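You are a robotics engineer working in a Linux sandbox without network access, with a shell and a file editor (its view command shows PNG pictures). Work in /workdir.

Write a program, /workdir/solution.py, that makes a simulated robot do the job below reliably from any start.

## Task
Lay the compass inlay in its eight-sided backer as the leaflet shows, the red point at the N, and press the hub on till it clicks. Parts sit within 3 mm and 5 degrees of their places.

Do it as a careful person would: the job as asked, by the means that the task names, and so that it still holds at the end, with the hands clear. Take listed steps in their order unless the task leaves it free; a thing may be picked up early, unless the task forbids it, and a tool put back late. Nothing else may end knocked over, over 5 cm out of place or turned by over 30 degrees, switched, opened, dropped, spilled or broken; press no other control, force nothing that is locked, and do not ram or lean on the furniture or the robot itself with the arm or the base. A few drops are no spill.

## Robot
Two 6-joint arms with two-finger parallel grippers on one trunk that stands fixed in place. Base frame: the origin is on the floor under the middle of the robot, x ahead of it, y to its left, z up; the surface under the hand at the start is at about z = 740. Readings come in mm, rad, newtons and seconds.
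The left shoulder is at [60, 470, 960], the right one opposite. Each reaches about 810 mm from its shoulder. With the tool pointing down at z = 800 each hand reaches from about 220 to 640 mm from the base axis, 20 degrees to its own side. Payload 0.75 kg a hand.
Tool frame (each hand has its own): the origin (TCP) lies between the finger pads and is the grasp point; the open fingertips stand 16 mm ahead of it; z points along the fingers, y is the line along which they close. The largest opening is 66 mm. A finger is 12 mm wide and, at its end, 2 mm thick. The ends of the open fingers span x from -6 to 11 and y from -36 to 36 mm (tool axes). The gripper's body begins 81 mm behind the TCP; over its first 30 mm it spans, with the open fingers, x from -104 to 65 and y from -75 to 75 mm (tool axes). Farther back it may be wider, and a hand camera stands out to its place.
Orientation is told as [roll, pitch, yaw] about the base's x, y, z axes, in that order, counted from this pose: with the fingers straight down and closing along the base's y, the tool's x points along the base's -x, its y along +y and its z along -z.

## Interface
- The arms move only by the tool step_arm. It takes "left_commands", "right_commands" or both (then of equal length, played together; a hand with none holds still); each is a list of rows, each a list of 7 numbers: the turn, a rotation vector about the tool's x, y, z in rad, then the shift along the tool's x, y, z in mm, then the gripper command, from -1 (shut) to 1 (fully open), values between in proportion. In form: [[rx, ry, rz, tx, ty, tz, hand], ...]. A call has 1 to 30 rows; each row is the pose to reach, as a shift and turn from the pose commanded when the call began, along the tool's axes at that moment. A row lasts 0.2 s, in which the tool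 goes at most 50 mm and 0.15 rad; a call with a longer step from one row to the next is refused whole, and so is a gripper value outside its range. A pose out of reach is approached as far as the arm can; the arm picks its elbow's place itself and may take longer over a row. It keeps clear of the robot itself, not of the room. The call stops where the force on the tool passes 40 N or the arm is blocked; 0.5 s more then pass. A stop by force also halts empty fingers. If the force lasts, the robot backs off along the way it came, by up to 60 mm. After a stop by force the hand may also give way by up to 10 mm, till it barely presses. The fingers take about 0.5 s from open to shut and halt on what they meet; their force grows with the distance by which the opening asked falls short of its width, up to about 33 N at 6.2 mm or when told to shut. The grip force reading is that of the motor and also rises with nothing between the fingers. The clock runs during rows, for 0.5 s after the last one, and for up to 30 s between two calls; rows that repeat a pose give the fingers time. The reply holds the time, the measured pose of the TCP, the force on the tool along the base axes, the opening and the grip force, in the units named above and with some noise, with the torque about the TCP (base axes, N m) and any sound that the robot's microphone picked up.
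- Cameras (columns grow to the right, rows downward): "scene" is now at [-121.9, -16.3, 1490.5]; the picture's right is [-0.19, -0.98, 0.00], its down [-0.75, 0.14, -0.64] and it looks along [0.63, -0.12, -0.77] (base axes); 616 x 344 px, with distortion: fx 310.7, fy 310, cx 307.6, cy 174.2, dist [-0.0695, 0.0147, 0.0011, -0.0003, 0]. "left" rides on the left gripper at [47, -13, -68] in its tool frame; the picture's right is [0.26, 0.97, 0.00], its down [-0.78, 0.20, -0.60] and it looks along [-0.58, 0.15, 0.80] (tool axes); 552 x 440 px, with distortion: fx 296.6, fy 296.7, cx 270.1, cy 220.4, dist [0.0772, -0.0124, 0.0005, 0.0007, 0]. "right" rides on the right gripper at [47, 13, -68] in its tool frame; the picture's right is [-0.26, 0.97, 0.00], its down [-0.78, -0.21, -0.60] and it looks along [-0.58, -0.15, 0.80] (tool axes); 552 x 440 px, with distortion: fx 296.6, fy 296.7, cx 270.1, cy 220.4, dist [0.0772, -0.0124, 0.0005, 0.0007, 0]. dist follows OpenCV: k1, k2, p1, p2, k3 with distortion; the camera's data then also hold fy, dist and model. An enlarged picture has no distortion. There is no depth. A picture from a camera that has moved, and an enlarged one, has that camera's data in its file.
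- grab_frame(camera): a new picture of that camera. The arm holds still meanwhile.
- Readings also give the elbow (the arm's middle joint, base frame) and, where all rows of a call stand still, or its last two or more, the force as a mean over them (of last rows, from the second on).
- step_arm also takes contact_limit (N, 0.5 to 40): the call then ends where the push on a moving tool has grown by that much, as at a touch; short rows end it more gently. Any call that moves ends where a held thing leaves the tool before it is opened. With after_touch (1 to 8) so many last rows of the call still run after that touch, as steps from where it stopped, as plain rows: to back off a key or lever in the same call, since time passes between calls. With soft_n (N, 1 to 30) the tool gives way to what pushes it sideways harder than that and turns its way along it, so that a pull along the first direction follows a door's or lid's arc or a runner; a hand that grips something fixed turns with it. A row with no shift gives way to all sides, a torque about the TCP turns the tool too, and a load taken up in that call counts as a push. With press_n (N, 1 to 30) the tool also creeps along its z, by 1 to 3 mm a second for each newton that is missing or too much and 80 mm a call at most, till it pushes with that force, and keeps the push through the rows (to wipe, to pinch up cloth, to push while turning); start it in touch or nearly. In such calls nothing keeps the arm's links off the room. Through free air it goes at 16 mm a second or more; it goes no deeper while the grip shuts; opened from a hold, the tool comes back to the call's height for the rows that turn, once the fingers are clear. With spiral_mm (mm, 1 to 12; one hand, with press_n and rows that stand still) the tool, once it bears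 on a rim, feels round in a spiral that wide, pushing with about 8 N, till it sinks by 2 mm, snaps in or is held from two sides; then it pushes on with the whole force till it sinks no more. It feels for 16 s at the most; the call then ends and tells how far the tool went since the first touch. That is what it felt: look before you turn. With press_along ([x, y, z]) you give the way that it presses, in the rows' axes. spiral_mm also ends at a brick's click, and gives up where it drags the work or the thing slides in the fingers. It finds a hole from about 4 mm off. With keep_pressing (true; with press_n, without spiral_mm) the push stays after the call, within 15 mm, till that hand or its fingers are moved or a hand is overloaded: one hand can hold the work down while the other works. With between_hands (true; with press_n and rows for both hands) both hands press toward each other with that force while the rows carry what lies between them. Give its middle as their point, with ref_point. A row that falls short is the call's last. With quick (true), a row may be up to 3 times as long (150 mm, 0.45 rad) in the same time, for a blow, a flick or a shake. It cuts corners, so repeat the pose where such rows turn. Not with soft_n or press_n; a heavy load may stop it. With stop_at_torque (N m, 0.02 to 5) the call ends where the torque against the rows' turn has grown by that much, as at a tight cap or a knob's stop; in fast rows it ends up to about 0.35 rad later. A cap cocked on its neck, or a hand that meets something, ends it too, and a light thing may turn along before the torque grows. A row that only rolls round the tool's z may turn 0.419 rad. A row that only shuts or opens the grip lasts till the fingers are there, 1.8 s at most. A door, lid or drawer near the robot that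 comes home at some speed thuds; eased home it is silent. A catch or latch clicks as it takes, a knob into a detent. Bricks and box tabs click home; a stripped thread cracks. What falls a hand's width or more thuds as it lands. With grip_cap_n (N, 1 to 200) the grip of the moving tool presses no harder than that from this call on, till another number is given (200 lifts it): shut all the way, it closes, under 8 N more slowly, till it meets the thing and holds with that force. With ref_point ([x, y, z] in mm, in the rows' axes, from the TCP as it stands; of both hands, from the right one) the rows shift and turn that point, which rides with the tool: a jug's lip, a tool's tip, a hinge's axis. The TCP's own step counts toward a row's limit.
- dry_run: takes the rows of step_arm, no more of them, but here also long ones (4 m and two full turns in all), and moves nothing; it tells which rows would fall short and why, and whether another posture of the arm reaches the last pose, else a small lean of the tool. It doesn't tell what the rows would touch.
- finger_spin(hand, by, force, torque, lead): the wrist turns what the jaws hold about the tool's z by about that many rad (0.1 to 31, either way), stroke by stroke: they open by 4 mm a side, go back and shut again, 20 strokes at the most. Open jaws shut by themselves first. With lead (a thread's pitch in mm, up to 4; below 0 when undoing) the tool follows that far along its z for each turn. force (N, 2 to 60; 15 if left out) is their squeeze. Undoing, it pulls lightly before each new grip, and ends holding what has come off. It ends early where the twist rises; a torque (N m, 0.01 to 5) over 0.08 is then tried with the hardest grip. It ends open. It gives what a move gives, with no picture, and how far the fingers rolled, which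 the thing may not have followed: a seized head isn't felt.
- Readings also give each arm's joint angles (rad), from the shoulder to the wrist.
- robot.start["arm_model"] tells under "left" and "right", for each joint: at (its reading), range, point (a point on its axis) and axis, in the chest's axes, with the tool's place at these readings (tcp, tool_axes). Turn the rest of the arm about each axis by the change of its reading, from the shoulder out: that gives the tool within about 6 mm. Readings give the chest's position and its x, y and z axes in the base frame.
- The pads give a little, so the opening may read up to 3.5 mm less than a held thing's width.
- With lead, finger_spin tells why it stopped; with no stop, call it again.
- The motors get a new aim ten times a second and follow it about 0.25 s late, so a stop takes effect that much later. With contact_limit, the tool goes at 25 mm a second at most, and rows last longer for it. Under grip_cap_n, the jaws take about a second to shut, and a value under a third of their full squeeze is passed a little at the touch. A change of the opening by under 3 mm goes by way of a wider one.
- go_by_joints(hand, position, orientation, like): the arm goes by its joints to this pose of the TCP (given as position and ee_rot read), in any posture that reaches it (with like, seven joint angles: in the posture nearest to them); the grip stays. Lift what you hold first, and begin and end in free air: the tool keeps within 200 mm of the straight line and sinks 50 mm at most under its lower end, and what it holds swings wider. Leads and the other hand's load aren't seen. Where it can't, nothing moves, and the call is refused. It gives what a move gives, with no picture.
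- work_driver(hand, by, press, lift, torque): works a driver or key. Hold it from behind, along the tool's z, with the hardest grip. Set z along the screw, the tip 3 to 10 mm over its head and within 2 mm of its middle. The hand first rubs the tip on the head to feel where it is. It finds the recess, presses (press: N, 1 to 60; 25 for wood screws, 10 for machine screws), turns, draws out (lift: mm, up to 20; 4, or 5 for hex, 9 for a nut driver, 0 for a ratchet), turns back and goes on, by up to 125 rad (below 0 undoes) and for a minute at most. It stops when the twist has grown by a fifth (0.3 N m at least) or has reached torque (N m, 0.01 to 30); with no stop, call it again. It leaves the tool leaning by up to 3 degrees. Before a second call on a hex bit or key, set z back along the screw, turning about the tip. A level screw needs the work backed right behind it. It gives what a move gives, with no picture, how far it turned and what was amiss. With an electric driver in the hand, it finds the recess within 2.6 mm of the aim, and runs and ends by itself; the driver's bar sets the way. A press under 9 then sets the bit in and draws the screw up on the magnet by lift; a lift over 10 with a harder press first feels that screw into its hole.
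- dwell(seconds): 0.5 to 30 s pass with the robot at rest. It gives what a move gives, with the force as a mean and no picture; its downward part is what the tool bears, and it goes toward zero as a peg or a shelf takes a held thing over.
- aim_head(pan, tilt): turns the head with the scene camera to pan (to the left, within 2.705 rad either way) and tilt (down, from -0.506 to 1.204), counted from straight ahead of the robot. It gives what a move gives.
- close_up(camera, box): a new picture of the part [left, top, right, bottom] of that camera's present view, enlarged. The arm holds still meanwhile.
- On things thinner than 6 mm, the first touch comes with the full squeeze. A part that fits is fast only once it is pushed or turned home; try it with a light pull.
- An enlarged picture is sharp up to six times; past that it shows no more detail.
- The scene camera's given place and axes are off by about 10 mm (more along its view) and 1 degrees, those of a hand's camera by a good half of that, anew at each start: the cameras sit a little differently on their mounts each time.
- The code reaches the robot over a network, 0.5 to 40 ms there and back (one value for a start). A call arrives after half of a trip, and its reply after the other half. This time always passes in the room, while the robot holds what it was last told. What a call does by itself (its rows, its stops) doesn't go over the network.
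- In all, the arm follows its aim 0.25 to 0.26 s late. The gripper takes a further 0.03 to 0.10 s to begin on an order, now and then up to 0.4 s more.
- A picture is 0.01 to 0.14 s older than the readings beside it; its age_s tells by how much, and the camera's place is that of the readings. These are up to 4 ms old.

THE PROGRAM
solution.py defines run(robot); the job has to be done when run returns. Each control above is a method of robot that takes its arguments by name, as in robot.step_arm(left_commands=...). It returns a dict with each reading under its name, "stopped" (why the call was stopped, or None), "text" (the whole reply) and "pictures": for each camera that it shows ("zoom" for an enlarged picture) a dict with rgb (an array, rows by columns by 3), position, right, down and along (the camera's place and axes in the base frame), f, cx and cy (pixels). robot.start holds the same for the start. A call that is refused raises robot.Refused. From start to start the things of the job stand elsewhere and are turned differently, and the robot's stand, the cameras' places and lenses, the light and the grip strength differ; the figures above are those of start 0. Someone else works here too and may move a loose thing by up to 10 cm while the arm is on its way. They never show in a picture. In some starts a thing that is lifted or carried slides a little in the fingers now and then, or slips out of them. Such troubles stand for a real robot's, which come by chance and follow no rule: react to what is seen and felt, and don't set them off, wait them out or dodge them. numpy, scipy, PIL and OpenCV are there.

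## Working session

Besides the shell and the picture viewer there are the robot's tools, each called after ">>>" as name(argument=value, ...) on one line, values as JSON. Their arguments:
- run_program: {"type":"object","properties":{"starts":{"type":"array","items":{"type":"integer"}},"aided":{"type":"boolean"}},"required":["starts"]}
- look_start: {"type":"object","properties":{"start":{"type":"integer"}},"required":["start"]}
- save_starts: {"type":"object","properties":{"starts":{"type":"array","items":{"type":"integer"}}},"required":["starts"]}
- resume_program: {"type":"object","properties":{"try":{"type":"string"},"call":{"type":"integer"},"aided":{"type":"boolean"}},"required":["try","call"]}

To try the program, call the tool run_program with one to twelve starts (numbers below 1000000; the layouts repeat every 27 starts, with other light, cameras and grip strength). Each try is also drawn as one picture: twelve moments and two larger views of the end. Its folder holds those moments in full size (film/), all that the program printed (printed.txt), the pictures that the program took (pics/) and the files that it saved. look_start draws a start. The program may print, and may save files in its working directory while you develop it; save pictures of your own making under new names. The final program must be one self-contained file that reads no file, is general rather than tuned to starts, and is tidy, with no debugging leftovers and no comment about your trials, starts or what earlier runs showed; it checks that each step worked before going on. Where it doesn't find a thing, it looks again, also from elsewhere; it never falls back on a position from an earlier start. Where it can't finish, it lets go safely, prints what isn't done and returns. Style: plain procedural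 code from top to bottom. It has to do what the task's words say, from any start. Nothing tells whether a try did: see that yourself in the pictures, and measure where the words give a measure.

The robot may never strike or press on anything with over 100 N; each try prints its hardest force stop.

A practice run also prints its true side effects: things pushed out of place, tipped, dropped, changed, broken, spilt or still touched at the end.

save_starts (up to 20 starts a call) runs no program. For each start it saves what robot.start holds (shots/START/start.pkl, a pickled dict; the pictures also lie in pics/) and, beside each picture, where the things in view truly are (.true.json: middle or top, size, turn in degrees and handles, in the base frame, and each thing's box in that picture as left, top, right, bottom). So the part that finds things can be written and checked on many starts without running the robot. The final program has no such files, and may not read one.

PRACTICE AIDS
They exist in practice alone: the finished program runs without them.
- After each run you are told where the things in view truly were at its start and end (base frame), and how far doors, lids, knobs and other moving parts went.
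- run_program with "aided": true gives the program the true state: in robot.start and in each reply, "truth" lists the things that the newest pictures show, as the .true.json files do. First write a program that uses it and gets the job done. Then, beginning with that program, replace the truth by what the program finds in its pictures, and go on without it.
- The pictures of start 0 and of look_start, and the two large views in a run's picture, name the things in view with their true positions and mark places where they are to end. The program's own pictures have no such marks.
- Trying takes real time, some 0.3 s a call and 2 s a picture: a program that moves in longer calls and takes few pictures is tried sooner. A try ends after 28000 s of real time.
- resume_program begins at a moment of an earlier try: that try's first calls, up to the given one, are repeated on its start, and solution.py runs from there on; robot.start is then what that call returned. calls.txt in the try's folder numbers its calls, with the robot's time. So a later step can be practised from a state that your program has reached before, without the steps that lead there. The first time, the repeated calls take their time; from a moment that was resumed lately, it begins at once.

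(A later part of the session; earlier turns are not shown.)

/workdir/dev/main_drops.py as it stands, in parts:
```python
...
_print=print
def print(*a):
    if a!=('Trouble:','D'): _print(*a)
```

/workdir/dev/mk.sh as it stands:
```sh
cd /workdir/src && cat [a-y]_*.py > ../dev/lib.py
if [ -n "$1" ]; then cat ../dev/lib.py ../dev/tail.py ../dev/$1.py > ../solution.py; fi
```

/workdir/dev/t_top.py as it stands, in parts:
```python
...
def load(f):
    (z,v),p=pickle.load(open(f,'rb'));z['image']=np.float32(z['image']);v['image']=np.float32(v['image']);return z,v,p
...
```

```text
                                   ~~~^^^^^^^^^^^^^^^^^^^^^^^^^^^^^^^^^^^^^^^^^^^^^^^^^^^^^^^^^^^^^^^^^^^^^^^^^^^^^^^^^^^^^^^^^^^^^^^^^^^^^^^^^^^^^^^^^^^^^^^^^^^^^^^^^^^^^^^^^^^^^^^^^^^^^^^^^^^^^^^^^^^^^^^^^^^^^^^^^^^^^^^^^^^^^^^^^^^^^^^^^^^^^^^^^^^^^^^^^^^^^^^^^^^^^^^^^^^^^^^^^^^^^^^^^^^^^^^^^^^^^^^^^^^^^^^^
  File "solution.py", line 1799, in say
    def say(*a): print('[%d]'%_n[0],*a,file=_log)
                 ~~~~~^^^^^^^^^^^^^^^^^^^^^^^^^^^
TypeError: print() got an unexpected keyword argument 'file'

During handling of the above exception, another exception occurred:

Traceback (most recent call last):
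  File "solution.py", line 1864, in run
    except Exception: say(traceback.format_exc());print(traceback.format_exc()[-300:])
                      ~~~^^^^^^^^^^^^^^^^^^^^^^^^
  File "solution.py", line 1799, in say
    def say(*a): print('[%d]'%_n[0],*a,file=_log)
                 ~~~~~^^^^^^^^^^^^^^^^^^^^^^^^^^^
TypeError: print() got an unexpected keyword argument 'file'

start 117: the program crashed; ended at 5 s after 12 calls; force stops 0; side effects: none; picture: runs/049_start117/film.png
truly, at the start (base frame, mm): north point middle [613.0, 211.0, 751.0], turned -75.0 degrees; long point middle [737.0, 249.0, 751.0], turned -96.0 degrees; long point middle [740.0, 355.0, 751.0], turned -110.0 degrees; long point middle [488.0, 478.0, 751.0], turned 66.0 degrees; short point middle [474.0, 214.0, 751.0], turned 112.0 degrees; short point middle [501.0, 287.0, 751.0], turned -85.0 degrees; short point middle [566.0, 386.0, 751.0], turned -77.0 degrees; short point middle [464.0, 352.0, 751.0], turned 45.0 degrees; brown border piece middle [306.0, 94.0, 751.0], turned 77.0 degrees; orange border piece middle [632.0, -272.0, 751.0], turned -6.0 degrees; brown border piece middle [514.0, -276.0, 751.0], turned 77.0 degrees; orange border piece middle [727.0, -402.0, 751.0], turned -4.0 degrees; brown border piece middle [387.0, -343.0, 751.0], turned -6.0 degrees; orange border piece middle [638.0, -206.0, 751.0], turned -9.0 degrees; brown border piece middle [636.0, -337.0, 751.0], turned -7.0 degrees; orange border piece middle [497.0, -432.0, 751.0], turned -4.0 degrees
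truly, at the end (base frame, mm): north point middle [613.0, 211.0, 751.0], turned -75.0 degrees; long point middle [737.0, 249.0, 751.0], turned -96.0 degrees; long point middle [740.0, 355.0, 751.0], turned -110.0 degrees; long point middle [488.0, 478.0, 751.0], turned 66.0 degrees; short point middle [474.0, 214.0, 751.0], turned 112.0 degrees; short point middle [501.0, 287.0, 751.0], turned -85.0 degrees; short point middle [566.0, 386.0, 751.0], turned -77.0 degrees; short point middle [464.0, 352.0, 751.0], turned 45.0 degrees; brown border piece middle [306.0, 94.0, 751.0], turned 77.0 degrees; orange border piece middle [632.0, -272.0, 751.0], turned -6.0 degrees; brown border piece middle [514.0, -276.0, 751.0], turned 77.0 degrees; orange border piece middle [727.0, -402.0, 751.0], turned -4.0 degrees; brown border piece middle [387.0, -343.0, 751.0], turned -6.0 degrees; orange border piece middle [638.0, -206.0, 751.0], turned -9.0 degrees; brown border piece middle [636.0, -337.0, 751.0], turned -7.0 degrees; orange border piece middle [497.0, -432.0, 751.0], turned -4.0 degrees
Traceback (most recent call last):
  File "solution.py", line 1863, in run
    try: _run(Proxy(robot))
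         ~~~~^^^^^^^^^^^^^^
  File "solution.py", line 1781, in run
    if not next_step(world):
           ~~~~~~~~~^^^^^^^
  File "solution.py", line 1726, in next_step
    survey(world)
    ~~~~~~^^^^^^^
  File "solution.py", line 1826, in g
    if post: post(r,*a,**k)
             ~~~~^^^^^^^^^^
  File "solution.py", line 1839, in <lambda>
    _wrap('survey',None,lambda r,w:say('survey',len(w['things']),'backer',_p(w['things'][0]['pose']),'missing',missing_from(w['things']),'strays',[(p['kind'],stance_of(p),_p(base_of(p)),round(np.degrees(tilt_of(base_of(p))))) for p in loose_in(w) if stance_of(p) or not lies_flat(p)],'%.0fs'%(time.time()-_t0)))
                                   ~~~^^^^^^^^^^^^^^^^^^^^^^^^^^^^^^^^^^^^^^^^^^^^^^^^^^^^^^^^^^^^^^^^^^^^^^^^^^^^^^^^^^^^^^^^^^^^^^^^^^^^^^^^^^^^^^^^^^^^^^^^^^^^^^^^^^^^^^^^^^^^^^^^^^^^^^^^^^^^^^^^^^^^^^^^^^^^^^^^^^^^^^^^^^^^^^^^^^^^^^^^^^^^^^^^^^^^^^^^^^^^^^^^^^^^^^^^^^^^^^^^^^^^^^^^^^^^^^^^^^^^^^^^^^^^^^^^
  File "solution.py", line 1799, in say
    def say(*a): print('[%d]'%_n[0],*a,file=_log)
                 ~~~~~^^^^^^^^^^^^^^^^^^^^^^^^^^^
TypeError: print() got an unexpected keyword argument 'file'

During handling of the above exception, another exception occurred:

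Traceback (most recent call last):
  File "solution.py", line 1864, in run
    except Exception: say(traceback.format_exc());print(traceback.format_exc()[-300:])
                      ~~~^^^^^^^^^^^^^^^^^^^^^^^^
  File "solution.py", line 1799, in say
    def say(*a): print('[%d]'%_n[0],*a,file=_log)
                 ~~~~~^^^^^^^^^^^^^^^^^^^^^^^^^^^
TypeError: print() got an unexpected keyword argument 'file'

start 118: the program crashed; ended at 5 s after 12 calls; force stops 0; side effects: none; picture: runs/049_start118/film.png
truly, at the start (base frame, mm): north point middle [624.0, 265.0, 751.0], turned -87.0 degrees; long point middle [629.0, 330.0, 751.0], turned -93.0 degrees; long point middle [624.0, 395.0, 751.0], turned -87.0 degrees; long point middle [625.0, 545.0, 751.0], turned 111.0 degrees; short point middle [469.0, 249.0, 751.0], turned 119.0 degrees; short point middle [498.0, 325.0, 751.0], turned -88.0 degrees; short point middle [493.0, 385.0, 751.0], turned -92.0 degrees; short point middle [519.0, 482.0, 751.0], turned -163.0 degrees; brown border piece middle [503.0, -239.0, 751.0], turned 127.0 degrees; orange border piece middle [632.0, -229.0, 751.0], turned -1.0 degrees; brown border piece middle [675.0, -434.0, 751.0], turned -160.0 degrees; orange border piece middle [632.0, -361.0, 751.0], turned -1.0 degrees; brown border piece middle [367.0, -257.0, 751.0], turned 164.0 degrees; orange border piece middle [492.0, -341.0, 751.0], turned -4.0 degrees; brown border piece middle [632.0, -295.0, 751.0], turned 1.0 degrees; orange border piece middle [417.0, -402.0, 751.0], turned 11.0 degrees
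truly, at the end (base frame, mm): north point middle [624.0, 265.0, 751.0], turned -87.0 degrees; long point middle [629.0, 330.0, 751.0], turned -93.0 degrees; long point middle [624.0, 395.0, 751.0], turned -87.0 degrees; long point middle [625.0, 545.0, 751.0], turned 111.0 degrees; short point middle [469.0, 249.0, 751.0], turned 119.0 degrees; short point middle [498.0, 325.0, 751.0], turned -88.0 degrees; short point middle [493.0, 385.0, 751.0], turned -92.0 degrees; short point middle [519.0, 482.0, 751.0], turned -163.0 degrees; brown border piece middle [503.0, -239.0, 751.0], turned 127.0 degrees; orange border piece middle [632.0, -229.0, 751.0], turned -1.0 degrees; brown border piece middle [675.0, -434.0, 751.0], turned -160.0 degrees; orange border piece middle [632.0, -361.0, 751.0], turned -1.0 degrees; brown border piece middle [367.0, -257.0, 751.0], turned 164.0 degrees; orange border piece middle [492.0, -341.0, 751.0], turned -4.0 degrees; brown border piece middle [632.0, -295.0, 751.0], turned 1.0 degrees; orange border piece middle [417.0, -402.0, 751.0], turned 11.0 degrees
Traceback (most recent call last):
  File "solution.py", line 1863, in run
    try: _run(Proxy(robot))
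         ~~~~^^^^^^^^^^^^^^
  File "solution.py", line 1781, in run
    if not next_step(world):
           ~~~~~~~~~^^^^^^^
  File "solution.py", line 1726, in next_step
    survey(world)
    ~~~~~~^^^^^^^
  File "solution.py", line 1826, in g
    if post: post(r,*a,**k)
             ~~~~^^^^^^^^^^
  File "solution.py", line 1839, in <lambda>
    _wrap('survey',None,lambda r,w:say('survey',len(w['things']),'backer',_p(w['things'][0]['pose']),'missing',missing_from(w['things']),'strays',[(p['kind'],stance_of(p),_p(base_of(p)),round(np.degrees(tilt_of(base_of(p))))) for p in loose_in(w) if stance_of(p) or not lies_flat(p)],'%.0fs'%(time.time()-_t0)))
                                   ~~~^^^^^^^^^^^^^^^^^^^^^^^^^^^^^^^^^^^^^^^^^^^^^^^^^^^^^^^^^^^^^^^^^^^^^^^^^^^^^^^^^^^^^^^^^^^^^^^^^^^^^^^^^^^^^^^^^^^^^^^^^^^^^^^^^^^^^^^^^^^^^^^^^^^^^^^^^^^^^^^^^^^^^^^^^^^^^^^^^^^^^^^^^^^^^^^^^^^^^^^^^^^^^^^^^^^^^^^^^^^^^^^^^^^^^^^^^^^^^^^^^^^^^^^^^^^^^^^^^^^^^^^^^^^^^^^^
  File "solution.py", line 1799, in say
    def say(*a): print('[%d]'%_n[0],*a,file=_log)
                 ~~~~~^^^^^^^^^^^^^^^^^^^^^^^^^^^
TypeError: print() got an unexpected keyword argument 'file'

During handling of the above exception, another exception occurred:

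Traceback (most recent call last):
  File "solution.py", line 1864, in run
    except Exception: say(traceback.format_exc());print(traceback.format_exc()[-300:])
                      ~~~^^^^^^^^^^^^^^^^^^^^^^^^
  File "solution.py", line 1799, in say
    def say(*a): print('[%d]'%_n[0],*a,file=_log)
                 ~~~~~^^^^^^^^^^^^^^^^^^^^^^^^^^^
TypeError: print() got an unexpected keyword argument 'file'

start 119: the program crashed; ended at 6 s after 12 calls; force stops 0; side effects: none; picture: runs/049_start119/film.png
truly, at the start (base frame, mm): north point middle [604.0, 204.0, 751.0], turned -104.0 degrees; long point middle [624.0, 283.0, 751.0], turned -91.0 degrees; long point middle [742.0, 403.0, 751.0], turned 129.0 degrees; long point middle [558.0, 448.0, 751.0], turned 102.0 degrees; short point middle [496.0, 224.0, 751.0], turned -79.0 degrees; short point middle [498.0, 275.0, 751.0], turned -88.0 degrees; short point middle [615.0, 360.0, 751.0], turned -122.0 degrees; short point middle [459.0, 389.0, 751.0], turned 157.0 degrees; brown border piece middle [318.0, 48.0, 751.0], turned 123.0 degrees; orange border piece middle [674.0, -275.0, 751.0], turned -11.0 degrees; brown border piece middle [320.0, -228.0, 751.0], turned 150.0 degrees; orange border piece middle [615.0, -469.0, 751.0], turned 22.0 degrees; brown border piece middle [469.0, -277.0, 751.0], turned 141.0 degrees; orange border piece middle [667.0, -207.0, 751.0], turned 176.0 degrees; brown border piece middle [668.0, -354.0, 751.0], turned -3.0 degrees; orange border piece middle [394.0, -397.0, 751.0], turned 4.0 degrees
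truly, at the end (base frame, mm): north point middle [604.0, 204.0, 751.0], turned -104.0 degrees; long point middle [624.0, 283.0, 751.0], turned -91.0 degrees; long point middle [742.0, 403.0, 751.0], turned 129.0 degrees; long point middle [558.0, 448.0, 751.0], turned 102.0 degrees; short point middle [496.0, 224.0, 751.0], turned -79.0 degrees; short point middle [498.0, 275.0, 751.0], turned -88.0 degrees; short point middle [615.0, 360.0, 751.0], turned -122.0 degrees; short point middle [459.0, 389.0, 751.0], turned 157.0 degrees; brown border piece middle [318.0, 48.0, 751.0], turned 123.0 degrees; orange border piece middle [674.0, -275.0, 751.0], turned -11.0 degrees; brown border piece middle [320.0, -228.0, 751.0], turned 150.0 degrees; orange border piece middle [615.0, -469.0, 751.0], turned 22.0 degrees; brown border piece middle [469.0, -277.0, 751.0], turned 141.0 degrees; orange border piece middle [667.0, -207.0, 751.0], turned 176.0 degrees; brown border piece middle [668.0, -354.0, 751.0], turned -3.0 degrees; orange border piece middle [394.0, -397.0, 751.0], turned 4.0 degrees
Traceback (most recent call last):
  File "solution.py", line 1863, in run
    try: _run(Proxy(robot))
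         ~~~~^^^^^^^^^^^^^^
  File "solution.py", line 1781, in run
    if not next_step(world):
           ~~~~~~~~~^^^^^^^
  File "solution.py", line 1726, in next_step
    survey(world)
    ~~~~~~^^^^^^^
  File "solution.py", line 1826, in g
    if post: post(r,*a,**k)
             ~~~~^^^^^^^^^^
  File "solution.py", line 1839, in <lambda>
    _wrap('survey',None,lambda r,w:say('survey',len(w['things']),'backer',_p(w['things'][0]['pose']),'missing',missing_from(w['things']),'strays',[(p['kind'],stance_of(p),_p(base_of(p)),round(np.degrees(tilt_of(base_of(p))))) for p in loose_in(w) if stance_of(p) or not lies_flat(p)],'%.0fs'%(time.time()-_t0)))
                                   ~~~^^^^^^^^^^^^^^^^^^^^^^^^^^^^^^^^^^^^^^^^^^^^^^^^^^^^^^^^^^^^^^^^^^^^^^^^^^^^^^^^^^^^^^^^^^^^^^^^^^^^^^^^^^^^^^^^^^^^^^^^^^^^^^^^^^^^^^^^^^^^^^^^^^^^^^^^^^^^^^^^^^^^^^^^^^^^^^^^^^^^^^^^^^^^^^^^^^^^^^^^^^^^^^^^^^^^^^^^^^^^^^^^^^^^^^^^^^^^^^^^^^^^^^^^^^^^^^^^^^^^^^^^^^^^^^^^
  File "solution.py", line 1799, in say
    def say(*a): print('[%d]'%_n[0],*a,file=_log)
                 ~~~~~^^^^^^^^^^^^^^^^^^^^^^^^^^^
TypeError: print() got an unexpected keyword argument 'file'

During handling of the above exception, another exception occurred:

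Traceback (most recent call last):
  File "solution.py", line 1864, in run
    except Exception: say(traceback.format_exc());print(traceback.format_exc()[-300:])
                      ~~~^^^^^^^^^^^^^^^^^^^^^^^^
  File "solution.py", line 1799, in say
    def say(*a): print('[%d]'%_n[0],*a,file=_log)
                 ~~~~~^^^^^^^^^^^^^^^^^^^^^^^^^^^
TypeError: print() got an unexpected keyword argument 'file'

start 120: the program crashed; ended at 6 s after 12 calls; force stops 0; side effects: none; picture: runs/049_start120/film.png
truly, at the start (base frame, mm): north point middle [608.0, 265.0, 751.0], turned -88.0 degrees; long point middle [731.0, 345.0, 751.0], turned -74.0 degrees; long point middle [637.0, 391.0, 751.0], turned 163.0 degrees; long point middle [744.0, 528.0, 751.0], turned -136.0 degrees; short point middle [453.0, 292.0, 751.0], turned 74.0 degrees; short point middle [547.0, 330.0, 751.0], turned -93.0 degrees; short point middle [413.0, 363.0, 751.0], turned -121.0 degrees; short point middle [629.0, 492.0, 751.0], turned 175.0 degrees; brown border piece middle [519.0, -178.0, 751.0], turned 2.0 degrees; orange border piece middle [390.0, -307.0, 751.0], turned 59.0 degrees; brown border piece middle [564.0, -297.0, 751.0], turned -1.0 degrees; orange border piece middle [755.0, -398.0, 751.0], turned 173.0 degrees; brown border piece middle [538.0, -230.0, 751.0], turned 1.0 degrees; orange border piece middle [693.0, -195.0, 751.0], turned -140.0 degrees; brown border piece middle [719.0, -332.0, 751.0], turned -174.0 degrees; orange border piece middle [351.0, -72.0, 751.0], turned 98.0 degrees
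truly, at the end (base frame, mm): north point middle [608.0, 265.0, 751.0], turned -88.0 degrees; long point middle [731.0, 345.0, 751.0], turned -74.0 degrees; long point middle [637.0, 391.0, 751.0], turned 163.0 degrees; long point middle [744.0, 528.0, 751.0], turned -136.0 degrees; short point middle [453.0, 292.0, 751.0], turned 74.0 degrees; short point middle [547.0, 330.0, 751.0], turned -93.0 degrees; short point middle [413.0, 363.0, 751.0], turned -121.0 degrees; short point middle [629.0, 492.0, 751.0], turned 175.0 degrees; brown border piece middle [519.0, -178.0, 751.0], turned 2.0 degrees; orange border piece middle [390.0, -307.0, 751.0], turned 59.0 degrees; brown border piece middle [564.0, -297.0, 751.0], turned -1.0 degrees; orange border piece middle [755.0, -398.0, 751.0], turned 173.0 degrees; brown border piece middle [538.0, -230.0, 751.0], turned 1.0 degrees; orange border piece middle [693.0, -195.0, 751.0], turned -140.0 degrees; brown border piece middle [719.0, -332.0, 751.0], turned -174.0 degrees; orange border piece middle [351.0, -72.0, 751.0], turned 98.0 degrees
Traceback (most recent call last):
  File "solution.py", line 1863, in run
    try: _run(Proxy(robot))
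         ~~~~^^^^^^^^^^^^^^
  File "solution.py", line 1781, in run
    if not next_step(world):
           ~~~~~~~~~^^^^^^^
  File "solution.py", line 1726, in next_step
    survey(world)
    ~~~~~~^^^^^^^
  File "solution.py", line 1826, in g
    if post: post(r,*a,**k)
             ~~~~^^^^^^^^^^
  File "solution.py", line 1839, in <lambda>
    _wrap('survey',None,lambda r,w:say('survey',len(w['things']),'backer',_p(w['things'][0]['pose']),'missing',missing_from(w['things']),'strays',[(p['kind'],stance_of(p),_p(base_of(p)),round(np.degrees(tilt_of(base_of(p))))) for p in loose_in(w) if stance_of(p) or not lies_flat(p)],'%.0fs'%(time.time()-_t0)))
                                   ~~~^^^^^^^^^^^^^^^^^^^^^^^^^^^^^^^^^^^^^^^^^^^^^^^^^^^^^^^^^^^^^^^^^^^^^^^^^^^^^^^^^^^^^^^^^^^^^^^^^^^^^^^^^^^^^^^^^^^^^^^^^^^^^^^^^^^^^^^^^^^^^^^^^^^^^^^^^^^^^^^^^^^^^^^^^^^^^^^^^^^^^^^^^^^^^^^^^^^^^^^^^^^^^^^^^^^^^^^^^^^^^^^^^^^^^^^^^^^^^^^^^^^^^^^^^^^^^^^^^^^^^^^^^^^^^^^^
  File "solution.py", line 1799, in say
    def say(*a): print('[%d]'%_n[0],*a,file=_log)
                 ~~~~~^^^^^^^^^^^^^^^^^^^^^^^^^^^
TypeError: print() got an unexpected keyword argument 'file'

During handling of the above exception, another exception occurred:

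Traceback (most recent call last):
  File "solution.py", line 1864, in run
    except Exception: say(traceback.format_exc());print(traceback.format_exc()[-300:])
                      ~~~^^^^^^^^^^^^^^^^^^^^^^^^
  File "solution.py", line 1799, in say
    def say(*a): print('[%d]'%_n[0],*a,file=_log)
                 ~~~~~^^^^^^^^^^^^^^^^^^^^^^^^^^^
TypeError: print() got an unexpected keyword argument 'file'
```

```bash
cd /workdir && python3 - <<'E'
s=open('dev/main_drops.py').read()
s=s.replace("def print(*a):\n    if a!=('Trouble:','D'): _print(*a)","def print(*a,**k):\n    if k or a!=('Trouble:','D'): _print(*a,**k)")
open('dev/main_drops.py','w').write(s)
E
sh dev/mk.sh main_drops && mkdir -p /tmp/w && cd /tmp/w && python3 - <<'E'
import runpy,pickle,sys
sys.path.insert(0,'/workdir/dev')
g=runpy.run_path('/workdir/solution.py')
G=g['run'].__globals__
G['say']('x',1);G['print']('Trouble:','D');G['print']('ok',1)
# exercise the dropping send with a stub
import numpy as np
st=pickle.load(open('/workdir/shots/1/start.pkl','rb'))
class R:
    start=st
    def step_arm(s,**k): return dict(st,stopped=None,text='')
w={'robot':R(),'troubles':0};a=G['new_arm'](w,'left');a['held']=G['new_thing']('long',np.eye(4));a['grip']=G['DOWN'].copy();a['opening']=0;a['width']=30.
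aims=[G['joints_for']('left',G['shifted'](400,200+i,810)@G['DOWN']) for i in range(20)]
n=0
for i in range(30):
    a['opening']=0;a['width']=30.
    try: G['send'](a,aims)
    except RuntimeError as e: n+=1
print(n,open('log.txt').read()[:200])
E
```

```text
ok 1
8 [0] x 1
[0] DROP long [328 131 302   0] 2.0
[0] DROP long [328 131 302   0] 0.0
[0] DROP long [328 131 302   0] 1.0
[0] DROP long [328 131 302   0] 0.0
[0] DROP long [328 131 302   0] 5.0
[0] DROP lon
```

>>> run_program(starts=[110,111,112,114,115,116,117,118,119,120])

```text
start 110: the program ran to its end; ended at 2894 s after 1312 calls; force stops 0; side effects: none; picture: runs/050_start110/film.png
truly, at the start (base frame, mm): north point middle [625.0, 220.0, 751.0], turned -78.0 degrees; long point middle [585.0, 282.0, 751.0], turned -92.0 degrees; long point middle [724.0, 310.0, 751.0], turned -63.0 degrees; long point middle [530.0, 404.0, 751.0], turned -94.0 degrees; short point middle [506.0, 190.0, 751.0], turned -86.0 degrees; short point middle [414.0, 294.0, 751.0], turned 174.0 degrees; short point middle [486.0, 282.0, 751.0], turned -111.0 degrees; short point middle [330.0, 317.0, 751.0], turned -59.0 degrees; brown border piece middle [316.0, -49.0, 751.0], turned -86.0 degrees; orange border piece middle [669.0, -275.0, 751.0], turned 5.0 degrees; brown border piece middle [508.0, -269.0, 751.0], turned -5.0 degrees; orange border piece middle [546.0, -449.0, 751.0], turned 93.0 degrees; brown border piece middle [289.0, -219.0, 751.0], turned 112.0 degrees; orange border piece middle [614.0, -191.0, 751.0], turned 2.0 degrees; brown border piece middle [706.0, -388.0, 751.0], turned -97.0 degrees; orange border piece middle [325.0, -343.0, 751.0], turned -31.0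 degrees
truly, at the end (base frame, mm): north point middle [628.0, 7.0, 763.0], turned -90.0 degrees; long point middle [562.0, 74.0, 763.0], turned 0.0 degrees; long point middle [562.0, -59.0, 763.0], turned -180.0 degrees; long point middle [494.0, 7.0, 763.0], turned 90.0 degrees; short point middle [522.0, -32.0, 763.0], turned 135.0 degrees; short point middle [522.0, 46.0, 763.0], turned 45.0 degrees; short point middle [601.0, -32.0, 763.0], turned -135.0 degrees; short point middle [601.0, 47.0, 763.0], turned -45.0 degrees; brown border piece middle [696.0, 9.0, 763.0], turned -90.0 degrees; orange border piece middle [467.0, -87.0, 763.0], turned 135.0 degrees; brown border piece middle [428.0, 8.0, 763.0], turned 90.0 degrees; orange border piece middle [658.0, -87.0, 763.0], turned -135.0 degrees; brown border piece middle [561.0, 141.0, 763.0], turned 0.0 degrees; orange border piece middle [467.0, 102.0, 763.0], turned 45.0 degrees; brown border piece middle [561.0, -127.0, 763.0], turned -180.0 degrees; orange border piece middle [655.0, 103.0, 763.0], turned -45.0 degrees
Trouble: the hub piece isn't where it was
Trouble: the hub doesn't click
The inlay is laid and the hub has clicked on; the backer stands 7 mm from where it stood.

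start 111: the program ran to its end; ended at 2975 s after 1258 calls; force stops 0; side effects: none; picture: runs/050_start111/film.png
truly, at the start (base frame, mm): north point middle [624.0, 158.0, 751.0], turned -84.0 degrees; long point middle [654.0, 224.0, 751.0], turned -95.0 degrees; long point middle [561.0, 292.0, 751.0], turned 87.0 degrees; long point middle [551.0, 429.0, 751.0], turned 121.0 degrees; short point middle [503.0, 171.0, 751.0], turned -90.0 degrees; short point middle [399.0, 142.0, 751.0], turned -88.0 degrees; short point middle [386.0, 278.0, 751.0], turned 119.0 degrees; short point middle [460.0, 332.0, 751.0], turned 14.0 degrees; brown border piece middle [560.0, -249.0, 751.0], turned 179.0 degrees; orange border piece middle [743.0, -300.0, 751.0], turned -4.0 degrees; brown border piece middle [322.0, -267.0, 751.0], turned 141.0 degrees; orange border piece middle [649.0, -457.0, 751.0], turned 6.0 degrees; brown border piece middle [677.0, -533.0, 751.0], turned -158.0 degrees; orange border piece middle [550.0, -314.0, 751.0], turned 179.0 degrees; brown border piece middle [720.0, -361.0, 751.0], turned 5.0 degrees; orange border piece middle [429.0, -437.0, 751.0], turned 5.0 degrees
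truly, at the end (base frame, mm): north point middle [637.0, -38.0, 763.0], turned -89.0 degrees; long point middle [571.0, -104.0, 763.0], turned -179.0 degrees; long point middle [569.0, 29.0, 763.0], turned 1.0 degrees; long point middle [503.0, -39.0, 763.0], turned 91.0 degrees; short point middle [531.0, -78.0, 763.0], turned 136.0 degrees; short point middle [530.0, 1.0, 763.0], turned 46.0 degrees; short point middle [609.0, -76.0, 763.0], turned -134.0 degrees; short point middle [609.0, 2.0, 763.0], turned -44.0 degrees; brown border piece middle [568.0, 96.0, 763.0], turned 1.0 degrees; orange border piece middle [475.0, 56.0, 763.0], turned 46.0 degrees; brown border piece middle [704.0, -35.0, 763.0], turned -89.0 degrees; orange border piece middle [667.0, -131.0, 763.0], turned -134.0 degrees; brown border piece middle [570.0, -172.0, 763.0], turned -179.0 degrees; orange border piece middle [663.0, 58.0, 763.0], turned -44.0 degrees; brown border piece middle [437.0, -38.0, 763.0], turned 91.0 degrees; orange border piece middle [476.0, -133.0, 763.0], turned 136.0 degrees
Trouble: stopped in row 7 (left hand): the held thing left the tool
Trouble: stopped in row 2 (left hand): the held thing left the tool
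Trouble: no hub piece is found
The inlay is laid and the hub has clicked on; the backer stands 14 mm from where it stood.

start 112: the program ran to its end; ended at 2728 s after 1166 calls; force stops 0; side effects: none; picture: runs/050_start112/film.png
truly, at the start (base frame, mm): north point middle [646.0, 211.0, 751.0], turned -99.0 degrees; long point middle [645.0, 294.0, 751.0], turned -93.0 degrees; long point middle [759.0, 369.0, 751.0], turned -92.0 degrees; long point middle [580.0, 468.0, 751.0], turned 28.0 degrees; short point middle [495.0, 218.0, 751.0], turned -85.0 degrees; short point middle [518.0, 273.0, 751.0], turned -80.0 degrees; short point middle [478.0, 338.0, 751.0], turned -71.0 degrees; short point middle [373.0, 439.0, 751.0], turned -34.0 degrees; brown border piece middle [451.0, -223.0, 751.0], turned 165.0 degrees; orange border piece middle [629.0, -265.0, 751.0], turned 2.0 degrees; brown border piece middle [471.0, -297.0, 751.0], turned 3.0 degrees; orange border piece middle [579.0, -448.0, 751.0], turned 124.0 degrees; brown border piece middle [301.0, -375.0, 751.0], turned -37.0 degrees; orange border piece middle [639.0, -206.0, 751.0], turned -4.0 degrees; brown border piece middle [706.0, -340.0, 751.0], turned 5.0 degrees; orange border piece middle [301.0, -89.0, 751.0], turned -68.0 degrees
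truly, at the end (base frame, mm): north point middle [628.0, 6.0, 763.0], turned -90.0 degrees; long point middle [495.0, 6.0, 763.0], turned 90.0 degrees; long point middle [562.0, -60.0, 763.0], turned -180.0 degrees; long point middle [562.0, 74.0, 763.0], turned 0.0 degrees; short point middle [601.0, 46.0, 763.0], turned -45.0 degrees; short point middle [523.0, -33.0, 763.0], turned 135.0 degrees; short point middle [601.0, -32.0, 763.0], turned -135.0 degrees; short point middle [522.0, 46.0, 763.0], turned 45.0 degrees; brown border piece middle [696.0, 8.0, 763.0], turned -90.0 degrees; orange border piece middle [467.0, -87.0, 763.0], turned 135.0 degrees; brown border piece middle [428.0, 7.0, 763.0], turned 90.0 degrees; orange border piece middle [658.0, -87.0, 763.0], turned -135.0 degrees; brown border piece middle [561.0, 140.0, 763.0], turned 0.0 degrees; orange border piece middle [467.0, 101.0, 763.0], turned 45.0 degrees; brown border piece middle [561.0, -127.0, 763.0], turned -180.0 degrees; orange border piece middle [655.0, 102.0, 763.0], turned -45.0 degrees
The inlay is laid and the hub has clicked on; the backer stands 6 mm from where it stood.

start 114: the program ran to its end; ended at 2953 s after 1299 calls; force stops 0; side effects: none; picture: runs/050_start114/film.png
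truly, at the start (base frame, mm): north point middle [666.0, 197.0, 751.0], turned -91.0 degrees; long point middle [671.0, 253.0, 751.0], turned -89.0 degrees; long point middle [705.0, 368.0, 751.0], turned -155.0 degrees; long point middle [631.0, 519.0, 751.0], turned -88.0 degrees; short point middle [503.0, 209.0, 751.0], turned -119.0 degrees; short point middle [462.0, 286.0, 751.0], turned -78.0 degrees; short point middle [597.0, 333.0, 751.0], turned -86.0 degrees; short point middle [415.0, 450.0, 751.0], turned 156.0 degrees; brown border piece middle [318.0, -71.0, 751.0], turned -20.0 degrees; orange border piece middle [633.0, -285.0, 751.0], turned 171.0 degrees; brown border piece middle [466.0, -346.0, 751.0], turned 23.0 degrees; orange border piece middle [599.0, -449.0, 751.0], turned 100.0 degrees; brown border piece middle [384.0, -235.0, 751.0], turned -154.0 degrees; orange border piece middle [650.0, -213.0, 751.0], turned 4.0 degrees; brown border piece middle [623.0, -343.0, 751.0], turned 0.0 degrees; orange border piece middle [429.0, -471.0, 751.0], turned 28.0 degrees
truly, at the end (base frame, mm): north point middle [626.0, 6.0, 763.0], turned -90.0 degrees; long point middle [560.0, 73.0, 763.0], turned 0.0 degrees; long point middle [561.0, -60.0, 763.0], turned -180.0 degrees; long point middle [493.0, 6.0, 763.0], turned 90.0 degrees; short point middle [521.0, 45.0, 763.0], turned 45.0 degrees; short point middle [521.0, -33.0, 763.0], turned 135.0 degrees; short point middle [599.0, -33.0, 763.0], turned -135.0 degrees; short point middle [599.0, 46.0, 763.0], turned -45.0 degrees; brown border piece middle [694.0, 8.0, 763.0], turned -90.0 degrees; orange border piece middle [465.0, 101.0, 763.0], turned 45.0 degrees; brown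 border piece middle [559.0, -128.0, 763.0], turned -180.0 degrees; orange border piece middle [465.0, -88.0, 763.0], turned 135.0 degrees; brown border piece middle [559.0, 140.0, 763.0], turned 0.0 degrees; orange border piece middle [654.0, 102.0, 763.0], turned -45.0 degrees; brown border piece middle [426.0, 6.0, 763.0], turned 90.0 degrees; orange border piece middle [656.0, -88.0, 763.0], turned -135.0 degrees
Trouble: the brown piece isn't where it was
Trouble: the orange piece isn't where it was
Trouble: the orange piece isn't where it was
The inlay is laid and the hub has clicked on; the backer stands 6 mm from where it stood.

start 115: the program ran to its end; ended at 2325 s after 1019 calls; force stops 1, the hardest at 40 N; side effects: none; picture: runs/050_start115/film.png
truly, at the start (base frame, mm): north point middle [640.0, 200.0, 751.0], turned -91.0 degrees; long point middle [732.0, 257.0, 751.0], turned -85.0 degrees; long point middle [705.0, 351.0, 751.0], turned -109.0 degrees; long point middle [727.0, 459.0, 751.0], turned -136.0 degrees; short point middle [428.0, 214.0, 751.0], turned -108.0 degrees; short point middle [568.0, 263.0, 751.0], turned -113.0 degrees; short point middle [517.0, 348.0, 751.0], turned -106.0 degrees; short point middle [415.0, 420.0, 751.0], turned -86.0 degrees; brown border piece middle [321.0, -1.0, 751.0], turned 111.0 degrees; orange border piece middle [509.0, -282.0, 751.0], turned -68.0 degrees; brown border piece middle [498.0, -486.0, 751.0], turned -158.0 degrees; orange border piece middle [657.0, -455.0, 751.0], turned 58.0 degrees; brown border piece middle [323.0, -224.0, 751.0], turned -114.0 degrees; orange border piece middle [705.0, -264.0, 751.0], turned -162.0 degrees; brown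 border piece middle [634.0, -333.0, 751.0], turned -3.0 degrees; orange border piece middle [522.0, -404.0, 751.0], turned -10.0 degrees
truly, at the end (base frame, mm): north point middle [626.0, 5.0, 763.0], turned -89.0 degrees; long point middle [561.0, -61.0, 763.0], turned -179.0 degrees; long point middle [558.0, 72.0, 763.0], turned 1.0 degrees; long point middle [492.0, 4.0, 763.0], turned 91.0 degrees; short point middle [519.0, 44.0, 763.0], turned 46.0 degrees; short point middle [599.0, -33.0, 763.0], turned -134.0 degrees; short point middle [520.0, -35.0, 763.0], turned 136.0 degrees; short point middle [598.0, 45.0, 763.0], turned -44.0 degrees; brown border piece middle [693.0, 8.0, 763.0], turned -89.0 degrees; orange border piece middle [652.0, 101.0, 763.0], turned -44.0 degrees; brown border piece middle [560.0, -129.0, 763.0], turned -179.0 degrees; orange border piece middle [656.0, -88.0, 763.0], turned -134.0 degrees; brown border piece middle [557.0, 139.0, 763.0], turned 1.0 degrees; orange border piece middle [464.0, 98.0, 763.0], turned 46.0 degrees; brown border piece middle [426.0, 4.0, 763.0], turned 91.0 degrees; orange border piece middle [465.0, -90.0, 763.0], turned 136.0 degrees
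Trouble: stopped in row 12 (left hand): the force on the tool passed its limit at 40 N (the readings are from after the stop)
The inlay is laid and the hub has clicked on; the backer stands 6 mm from where it stood.

start 116: the program ran to its end; ended at 2935 s after 1305 calls; force stops 0; side effects: none; picture: runs/050_start116/film.png
truly, at the start (base frame, mm): north point middle [592.0, 273.0, 751.0], turned -90.0 degrees; long point middle [637.0, 330.0, 751.0], turned -100.0 degrees; long point middle [668.0, 432.0, 751.0], turned -80.0 degrees; long point middle [592.0, 542.0, 751.0], turned -97.0 degrees; short point middle [442.0, 263.0, 751.0], turned -85.0 degrees; short point middle [346.0, 280.0, 751.0], turned 114.0 degrees; short point middle [493.0, 377.0, 751.0], turned -175.0 degrees; short point middle [338.0, 476.0, 751.0], turned 176.0 degrees; brown border piece middle [322.0, -187.0, 751.0], turned -83.0 degrees; orange border piece middle [657.0, -220.0, 751.0], turned 4.0 degrees; brown border piece middle [473.0, -304.0, 751.0], turned 2.0 degrees; orange border piece middle [725.0, -375.0, 751.0], turned 21.0 degrees; brown border piece middle [426.0, -204.0, 751.0], turned 125.0 degrees; orange border piece middle [654.0, -157.0, 751.0], turned 2.0 degrees; brown border piece middle [642.0, -299.0, 751.0], turned 6.0 degrees; orange border piece middle [526.0, -405.0, 751.0], turned 44.0 degrees
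truly, at the end (base frame, mm): north point middle [624.0, 58.0, 763.0], turned -89.0 degrees; long point middle [491.0, 55.0, 763.0], turned 91.0 degrees; long point middle [560.0, -10.0, 763.0], turned -179.0 degrees; long point middle [556.0, 124.0, 763.0], turned 1.0 degrees; short point middle [518.0, 95.0, 763.0], turned 46.0 degrees; short point middle [596.0, 97.0, 763.0], turned -44.0 degrees; short point middle [519.0, 16.0, 763.0], turned 136.0 degrees; short point middle [598.0, 18.0, 763.0], turned -134.0 degrees; brown border piece middle [692.0, 61.0, 763.0], turned -89.0 degrees; orange border piece middle [461.0, 149.0, 763.0], turned 46.0 degrees; brown border piece middle [424.0, 54.0, 763.0], turned 91.0 degrees; orange border piece middle [655.0, -36.0, 763.0], turned -134.0 degrees; brown border piece middle [554.0, 190.0, 763.0], turned 1.0 degrees; orange border piece middle [649.0, 154.0, 763.0], turned -44.0 degrees; brown border piece middle [560.0, -77.0, 763.0], turned -179.0 degrees; orange border piece middle [465.0, -39.0, 763.0], turned 136.0 degrees
Trouble: stopped in row 13 (left hand): the held thing left the tool
Trouble: the brown piece isn't where it was
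Trouble: the brown piece isn't where it was
Trouble: the brown piece isn't where it was
Trouble: stopped in row 7 (left hand): the held thing left the tool
The inlay is laid and the hub has clicked on; the backer stands 8 mm from where it stood.

start 117: the program ran to its end; ended at 2331 s after 986 calls; force stops 0; side effects: none; picture: runs/050_start117/film.png
truly, at the start (base frame, mm): north point middle [613.0, 211.0, 751.0], turned -75.0 degrees; long point middle [737.0, 249.0, 751.0], turned -96.0 degrees; long point middle [740.0, 355.0, 751.0], turned -110.0 degrees; long point middle [488.0, 478.0, 751.0], turned 66.0 degrees; short point middle [474.0, 214.0, 751.0], turned 112.0 degrees; short point middle [501.0, 287.0, 751.0], turned -85.0 degrees; short point middle [566.0, 386.0, 751.0], turned -77.0 degrees; short point middle [464.0, 352.0, 751.0], turned 45.0 degrees; brown border piece middle [306.0, 94.0, 751.0], turned 77.0 degrees; orange border piece middle [632.0, -272.0, 751.0], turned -6.0 degrees; brown border piece middle [514.0, -276.0, 751.0], turned 77.0 degrees; orange border piece middle [727.0, -402.0, 751.0], turned -4.0 degrees; brown border piece middle [387.0, -343.0, 751.0], turned -6.0 degrees; orange border piece middle [638.0, -206.0, 751.0], turned -9.0 degrees; brown border piece middle [636.0, -337.0, 751.0], turned -7.0 degrees; orange border piece middle [497.0, -432.0, 751.0], turned -4.0 degrees
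truly, at the end (base frame, mm): north point middle [629.0, 11.0, 763.0], turned -89.0 degrees; long point middle [564.0, -56.0, 763.0], turned -179.0 degrees; long point middle [495.0, 9.0, 763.0], turned 91.0 degrees; long point middle [561.0, 77.0, 763.0], turned 1.0 degrees; short point middle [602.0, -28.0, 763.0], turned -134.0 degrees; short point middle [601.0, 50.0, 763.0], turned -44.0 degrees; short point middle [524.0, -30.0, 763.0], turned 136.0 degrees; short point middle [522.0, 49.0, 763.0], turned 46.0 degrees; brown border piece middle [696.0, 14.0, 763.0], turned -89.0 degrees; orange border piece middle [466.0, 103.0, 763.0], turned 46.0 degrees; brown border piece middle [429.0, 8.0, 763.0], turned 91.0 degrees; orange border piece middle [660.0, -82.0, 763.0], turned -134.0 degrees; brown border piece middle [560.0, 144.0, 763.0], turned 1.0 degrees; orange border piece middle [654.0, 107.0, 763.0], turned -44.0 degrees; brown border piece middle [564.0, -124.0, 763.0], turned -179.0 degrees; orange border piece middle [469.0, -85.0, 763.0], turned 136.0 degrees
Trouble: the short piece isn't where it was
Trouble: no short piece is found
The inlay is laid and the hub has clicked on; the backer stands 10 mm from where it stood.

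start 118: the program ran to its end; ended at 2702 s after 1157 calls; force stops 0; side effects: none; picture: runs/050_start118/film.png
truly, at the start (base frame, mm): north point middle [624.0, 265.0, 751.0], turned -87.0 degrees; long point middle [629.0, 330.0, 751.0], turned -93.0 degrees; long point middle [624.0, 395.0, 751.0], turned -87.0 degrees; long point middle [625.0, 545.0, 751.0], turned 111.0 degrees; short point middle [469.0, 249.0, 751.0], turned 119.0 degrees; short point middle [498.0, 325.0, 751.0], turned -88.0 degrees; short point middle [493.0, 385.0, 751.0], turned -92.0 degrees; short point middle [519.0, 482.0, 751.0], turned -163.0 degrees; brown border piece middle [503.0, -239.0, 751.0], turned 127.0 degrees; orange border piece middle [632.0, -229.0, 751.0], turned -1.0 degrees; brown border piece middle [675.0, -434.0, 751.0], turned -160.0 degrees; orange border piece middle [632.0, -361.0, 751.0], turned -1.0 degrees; brown border piece middle [367.0, -257.0, 751.0], turned 164.0 degrees; orange border piece middle [492.0, -341.0, 751.0], turned -4.0 degrees; brown border piece middle [632.0, -295.0, 751.0], turned 1.0 degrees; orange border piece middle [417.0, -402.0, 751.0], turned 11.0 degrees
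truly, at the end (base frame, mm): north point middle [623.0, 55.0, 763.0], turned -89.0 degrees; long point middle [489.0, 53.0, 763.0], turned 91.0 degrees; long point middle [556.0, 122.0, 763.0], turned 1.0 degrees; long point middle [558.0, -12.0, 763.0], turned -179.0 degrees; short point middle [596.0, 94.0, 763.0], turned -44.0 degrees; short point middle [596.0, 16.0, 763.0], turned -134.0 degrees; short point middle [518.0, 14.0, 763.0], turned 136.0 degrees; short point middle [517.0, 93.0, 763.0], turned 46.0 degrees; brown border piece middle [554.0, 188.0, 763.0], turned 1.0 degrees; orange border piece middle [649.0, 151.0, 763.0], turned -44.0 degrees; brown border piece middle [557.0, -80.0, 763.0], turned -179.0 degrees; orange border piece middle [654.0, -38.0, 763.0], turned -134.0 degrees; brown border piece middle [691.0, 57.0, 763.0], turned -89.0 degrees; orange border piece middle [461.0, 148.0, 763.0], turned 46.0 degrees; brown border piece middle [423.0, 53.0, 763.0], turned 91.0 degrees; orange border piece middle [463.0, -41.0, 763.0], turned 136.0 degrees
Trouble: no hand can take the short piece
Trouble: the fingers don't get down at the backer's rim
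The inlay is laid and the hub has clicked on; the backer stands 7 mm from where it stood.

start 119: the program ran to its end; ended at 2211 s after 981 calls; force stops 0; side effects: none; picture: runs/050_start119/film.png
truly, at the start (base frame, mm): north point middle [604.0, 204.0, 751.0], turned -104.0 degrees; long point middle [624.0, 283.0, 751.0], turned -91.0 degrees; long point middle [742.0, 403.0, 751.0], turned 129.0 degrees; long point middle [558.0, 448.0, 751.0], turned 102.0 degrees; short point middle [496.0, 224.0, 751.0], turned -79.0 degrees; short point middle [498.0, 275.0, 751.0], turned -88.0 degrees; short point middle [615.0, 360.0, 751.0], turned -122.0 degrees; short point middle [459.0, 389.0, 751.0], turned 157.0 degrees; brown border piece middle [318.0, 48.0, 751.0], turned 123.0 degrees; orange border piece middle [674.0, -275.0, 751.0], turned -11.0 degrees; brown border piece middle [320.0, -228.0, 751.0], turned 150.0 degrees; orange border piece middle [615.0, -469.0, 751.0], turned 22.0 degrees; brown border piece middle [469.0, -277.0, 751.0], turned 141.0 degrees; orange border piece middle [667.0, -207.0, 751.0], turned 176.0 degrees; brown border piece middle [668.0, -354.0, 751.0], turned -3.0 degrees; orange border piece middle [394.0, -397.0, 751.0], turned 4.0 degrees
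truly, at the end (base frame, mm): north point middle [629.0, 8.0, 763.0], turned -89.0 degrees; long point middle [496.0, 6.0, 763.0], turned 91.0 degrees; long point middle [565.0, -59.0, 763.0], turned -179.0 degrees; long point middle [562.0, 75.0, 763.0], turned 1.0 degrees; short point middle [602.0, 47.0, 763.0], turned -44.0 degrees; short point middle [524.0, -33.0, 763.0], turned 136.0 degrees; short point middle [603.0, -31.0, 763.0], turned -134.0 degrees; short point middle [523.0, 46.0, 763.0], turned 46.0 degrees; brown border piece middle [697.0, 11.0, 763.0], turned -89.0 degrees; orange border piece middle [470.0, -88.0, 763.0], turned 136.0 degrees; brown border piece middle [429.0, 6.0, 763.0], turned 91.0 degrees; orange border piece middle [660.0, -85.0, 763.0], turned -134.0 degrees; brown border piece middle [560.0, 141.0, 763.0], turned 1.0 degrees; orange border piece middle [655.0, 104.0, 763.0], turned -44.0 degrees; brown border piece middle [564.0, -127.0, 763.0], turned -179.0 degrees; orange border piece middle [467.0, 100.0, 763.0], turned 46.0 degrees
The inlay is laid and the hub has clicked on; the backer stands 7 mm from where it stood.

start 120: the program ran to its end; ended at 2748 s after 1235 calls; force stops 0; side effects: none; picture: runs/050_start120/film.png
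truly, at the start (base frame, mm): north point middle [608.0, 265.0, 751.0], turned -88.0 degrees; long point middle [731.0, 345.0, 751.0], turned -74.0 degrees; long point middle [637.0, 391.0, 751.0], turned 163.0 degrees; long point middle [744.0, 528.0, 751.0], turned -136.0 degrees; short point middle [453.0, 292.0, 751.0], turned 74.0 degrees; short point middle [547.0, 330.0, 751.0], turned -93.0 degrees; short point middle [413.0, 363.0, 751.0], turned -121.0 degrees; short point middle [629.0, 492.0, 751.0], turned 175.0 degrees; brown border piece middle [519.0, -178.0, 751.0], turned 2.0 degrees; orange border piece middle [390.0, -307.0, 751.0], turned 59.0 degrees; brown border piece middle [564.0, -297.0, 751.0], turned -1.0 degrees; orange border piece middle [755.0, -398.0, 751.0], turned 173.0 degrees; brown border piece middle [538.0, -230.0, 751.0], turned 1.0 degrees; orange border piece middle [693.0, -195.0, 751.0], turned -140.0 degrees; brown border piece middle [719.0, -332.0, 751.0], turned -174.0 degrees; orange border piece middle [351.0, -72.0, 751.0], turned 98.0 degrees
truly, at the end (base frame, mm): north point middle [678.0, 59.0, 763.0], turned -88.0 degrees; long point middle [544.0, 55.0, 763.0], turned 92.0 degrees; long point middle [610.0, 124.0, 763.0], turned 2.0 degrees; long point middle [614.0, -9.0, 763.0], turned -178.0 degrees; short point middle [571.0, 95.0, 763.0], turned 47.0 degrees; short point middle [574.0, 16.0, 763.0], turned 137.0 degrees; short point middle [650.0, 98.0, 763.0], turned -43.0 degrees; short point middle [652.0, 19.0, 763.0], turned -133.0 degrees; brown border piece middle [746.0, 62.0, 763.0], turned -88.0 degrees; orange border piece middle [514.0, 149.0, 763.0], turned 47.0 degrees; brown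 border piece middle [607.0, 191.0, 763.0], turned 2.0 degrees; orange border piece middle [520.0, -40.0, 763.0], turned 137.0 degrees; brown border piece middle [478.0, 54.0, 763.0], turned 92.0 degrees; orange border piece middle [709.0, -35.0, 763.0], turned -133.0 degrees; brown border piece middle [615.0, -77.0, 763.0], turned -178.0 degrees; orange border piece middle [702.0, 155.0, 763.0], turned -43.0 degrees
Trouble: the brown piece doesn't go in
Trouble: the brown piece doesn't go in
The inlay is laid and the hub has clicked on; the backer stands 7 mm from where it stood.
```

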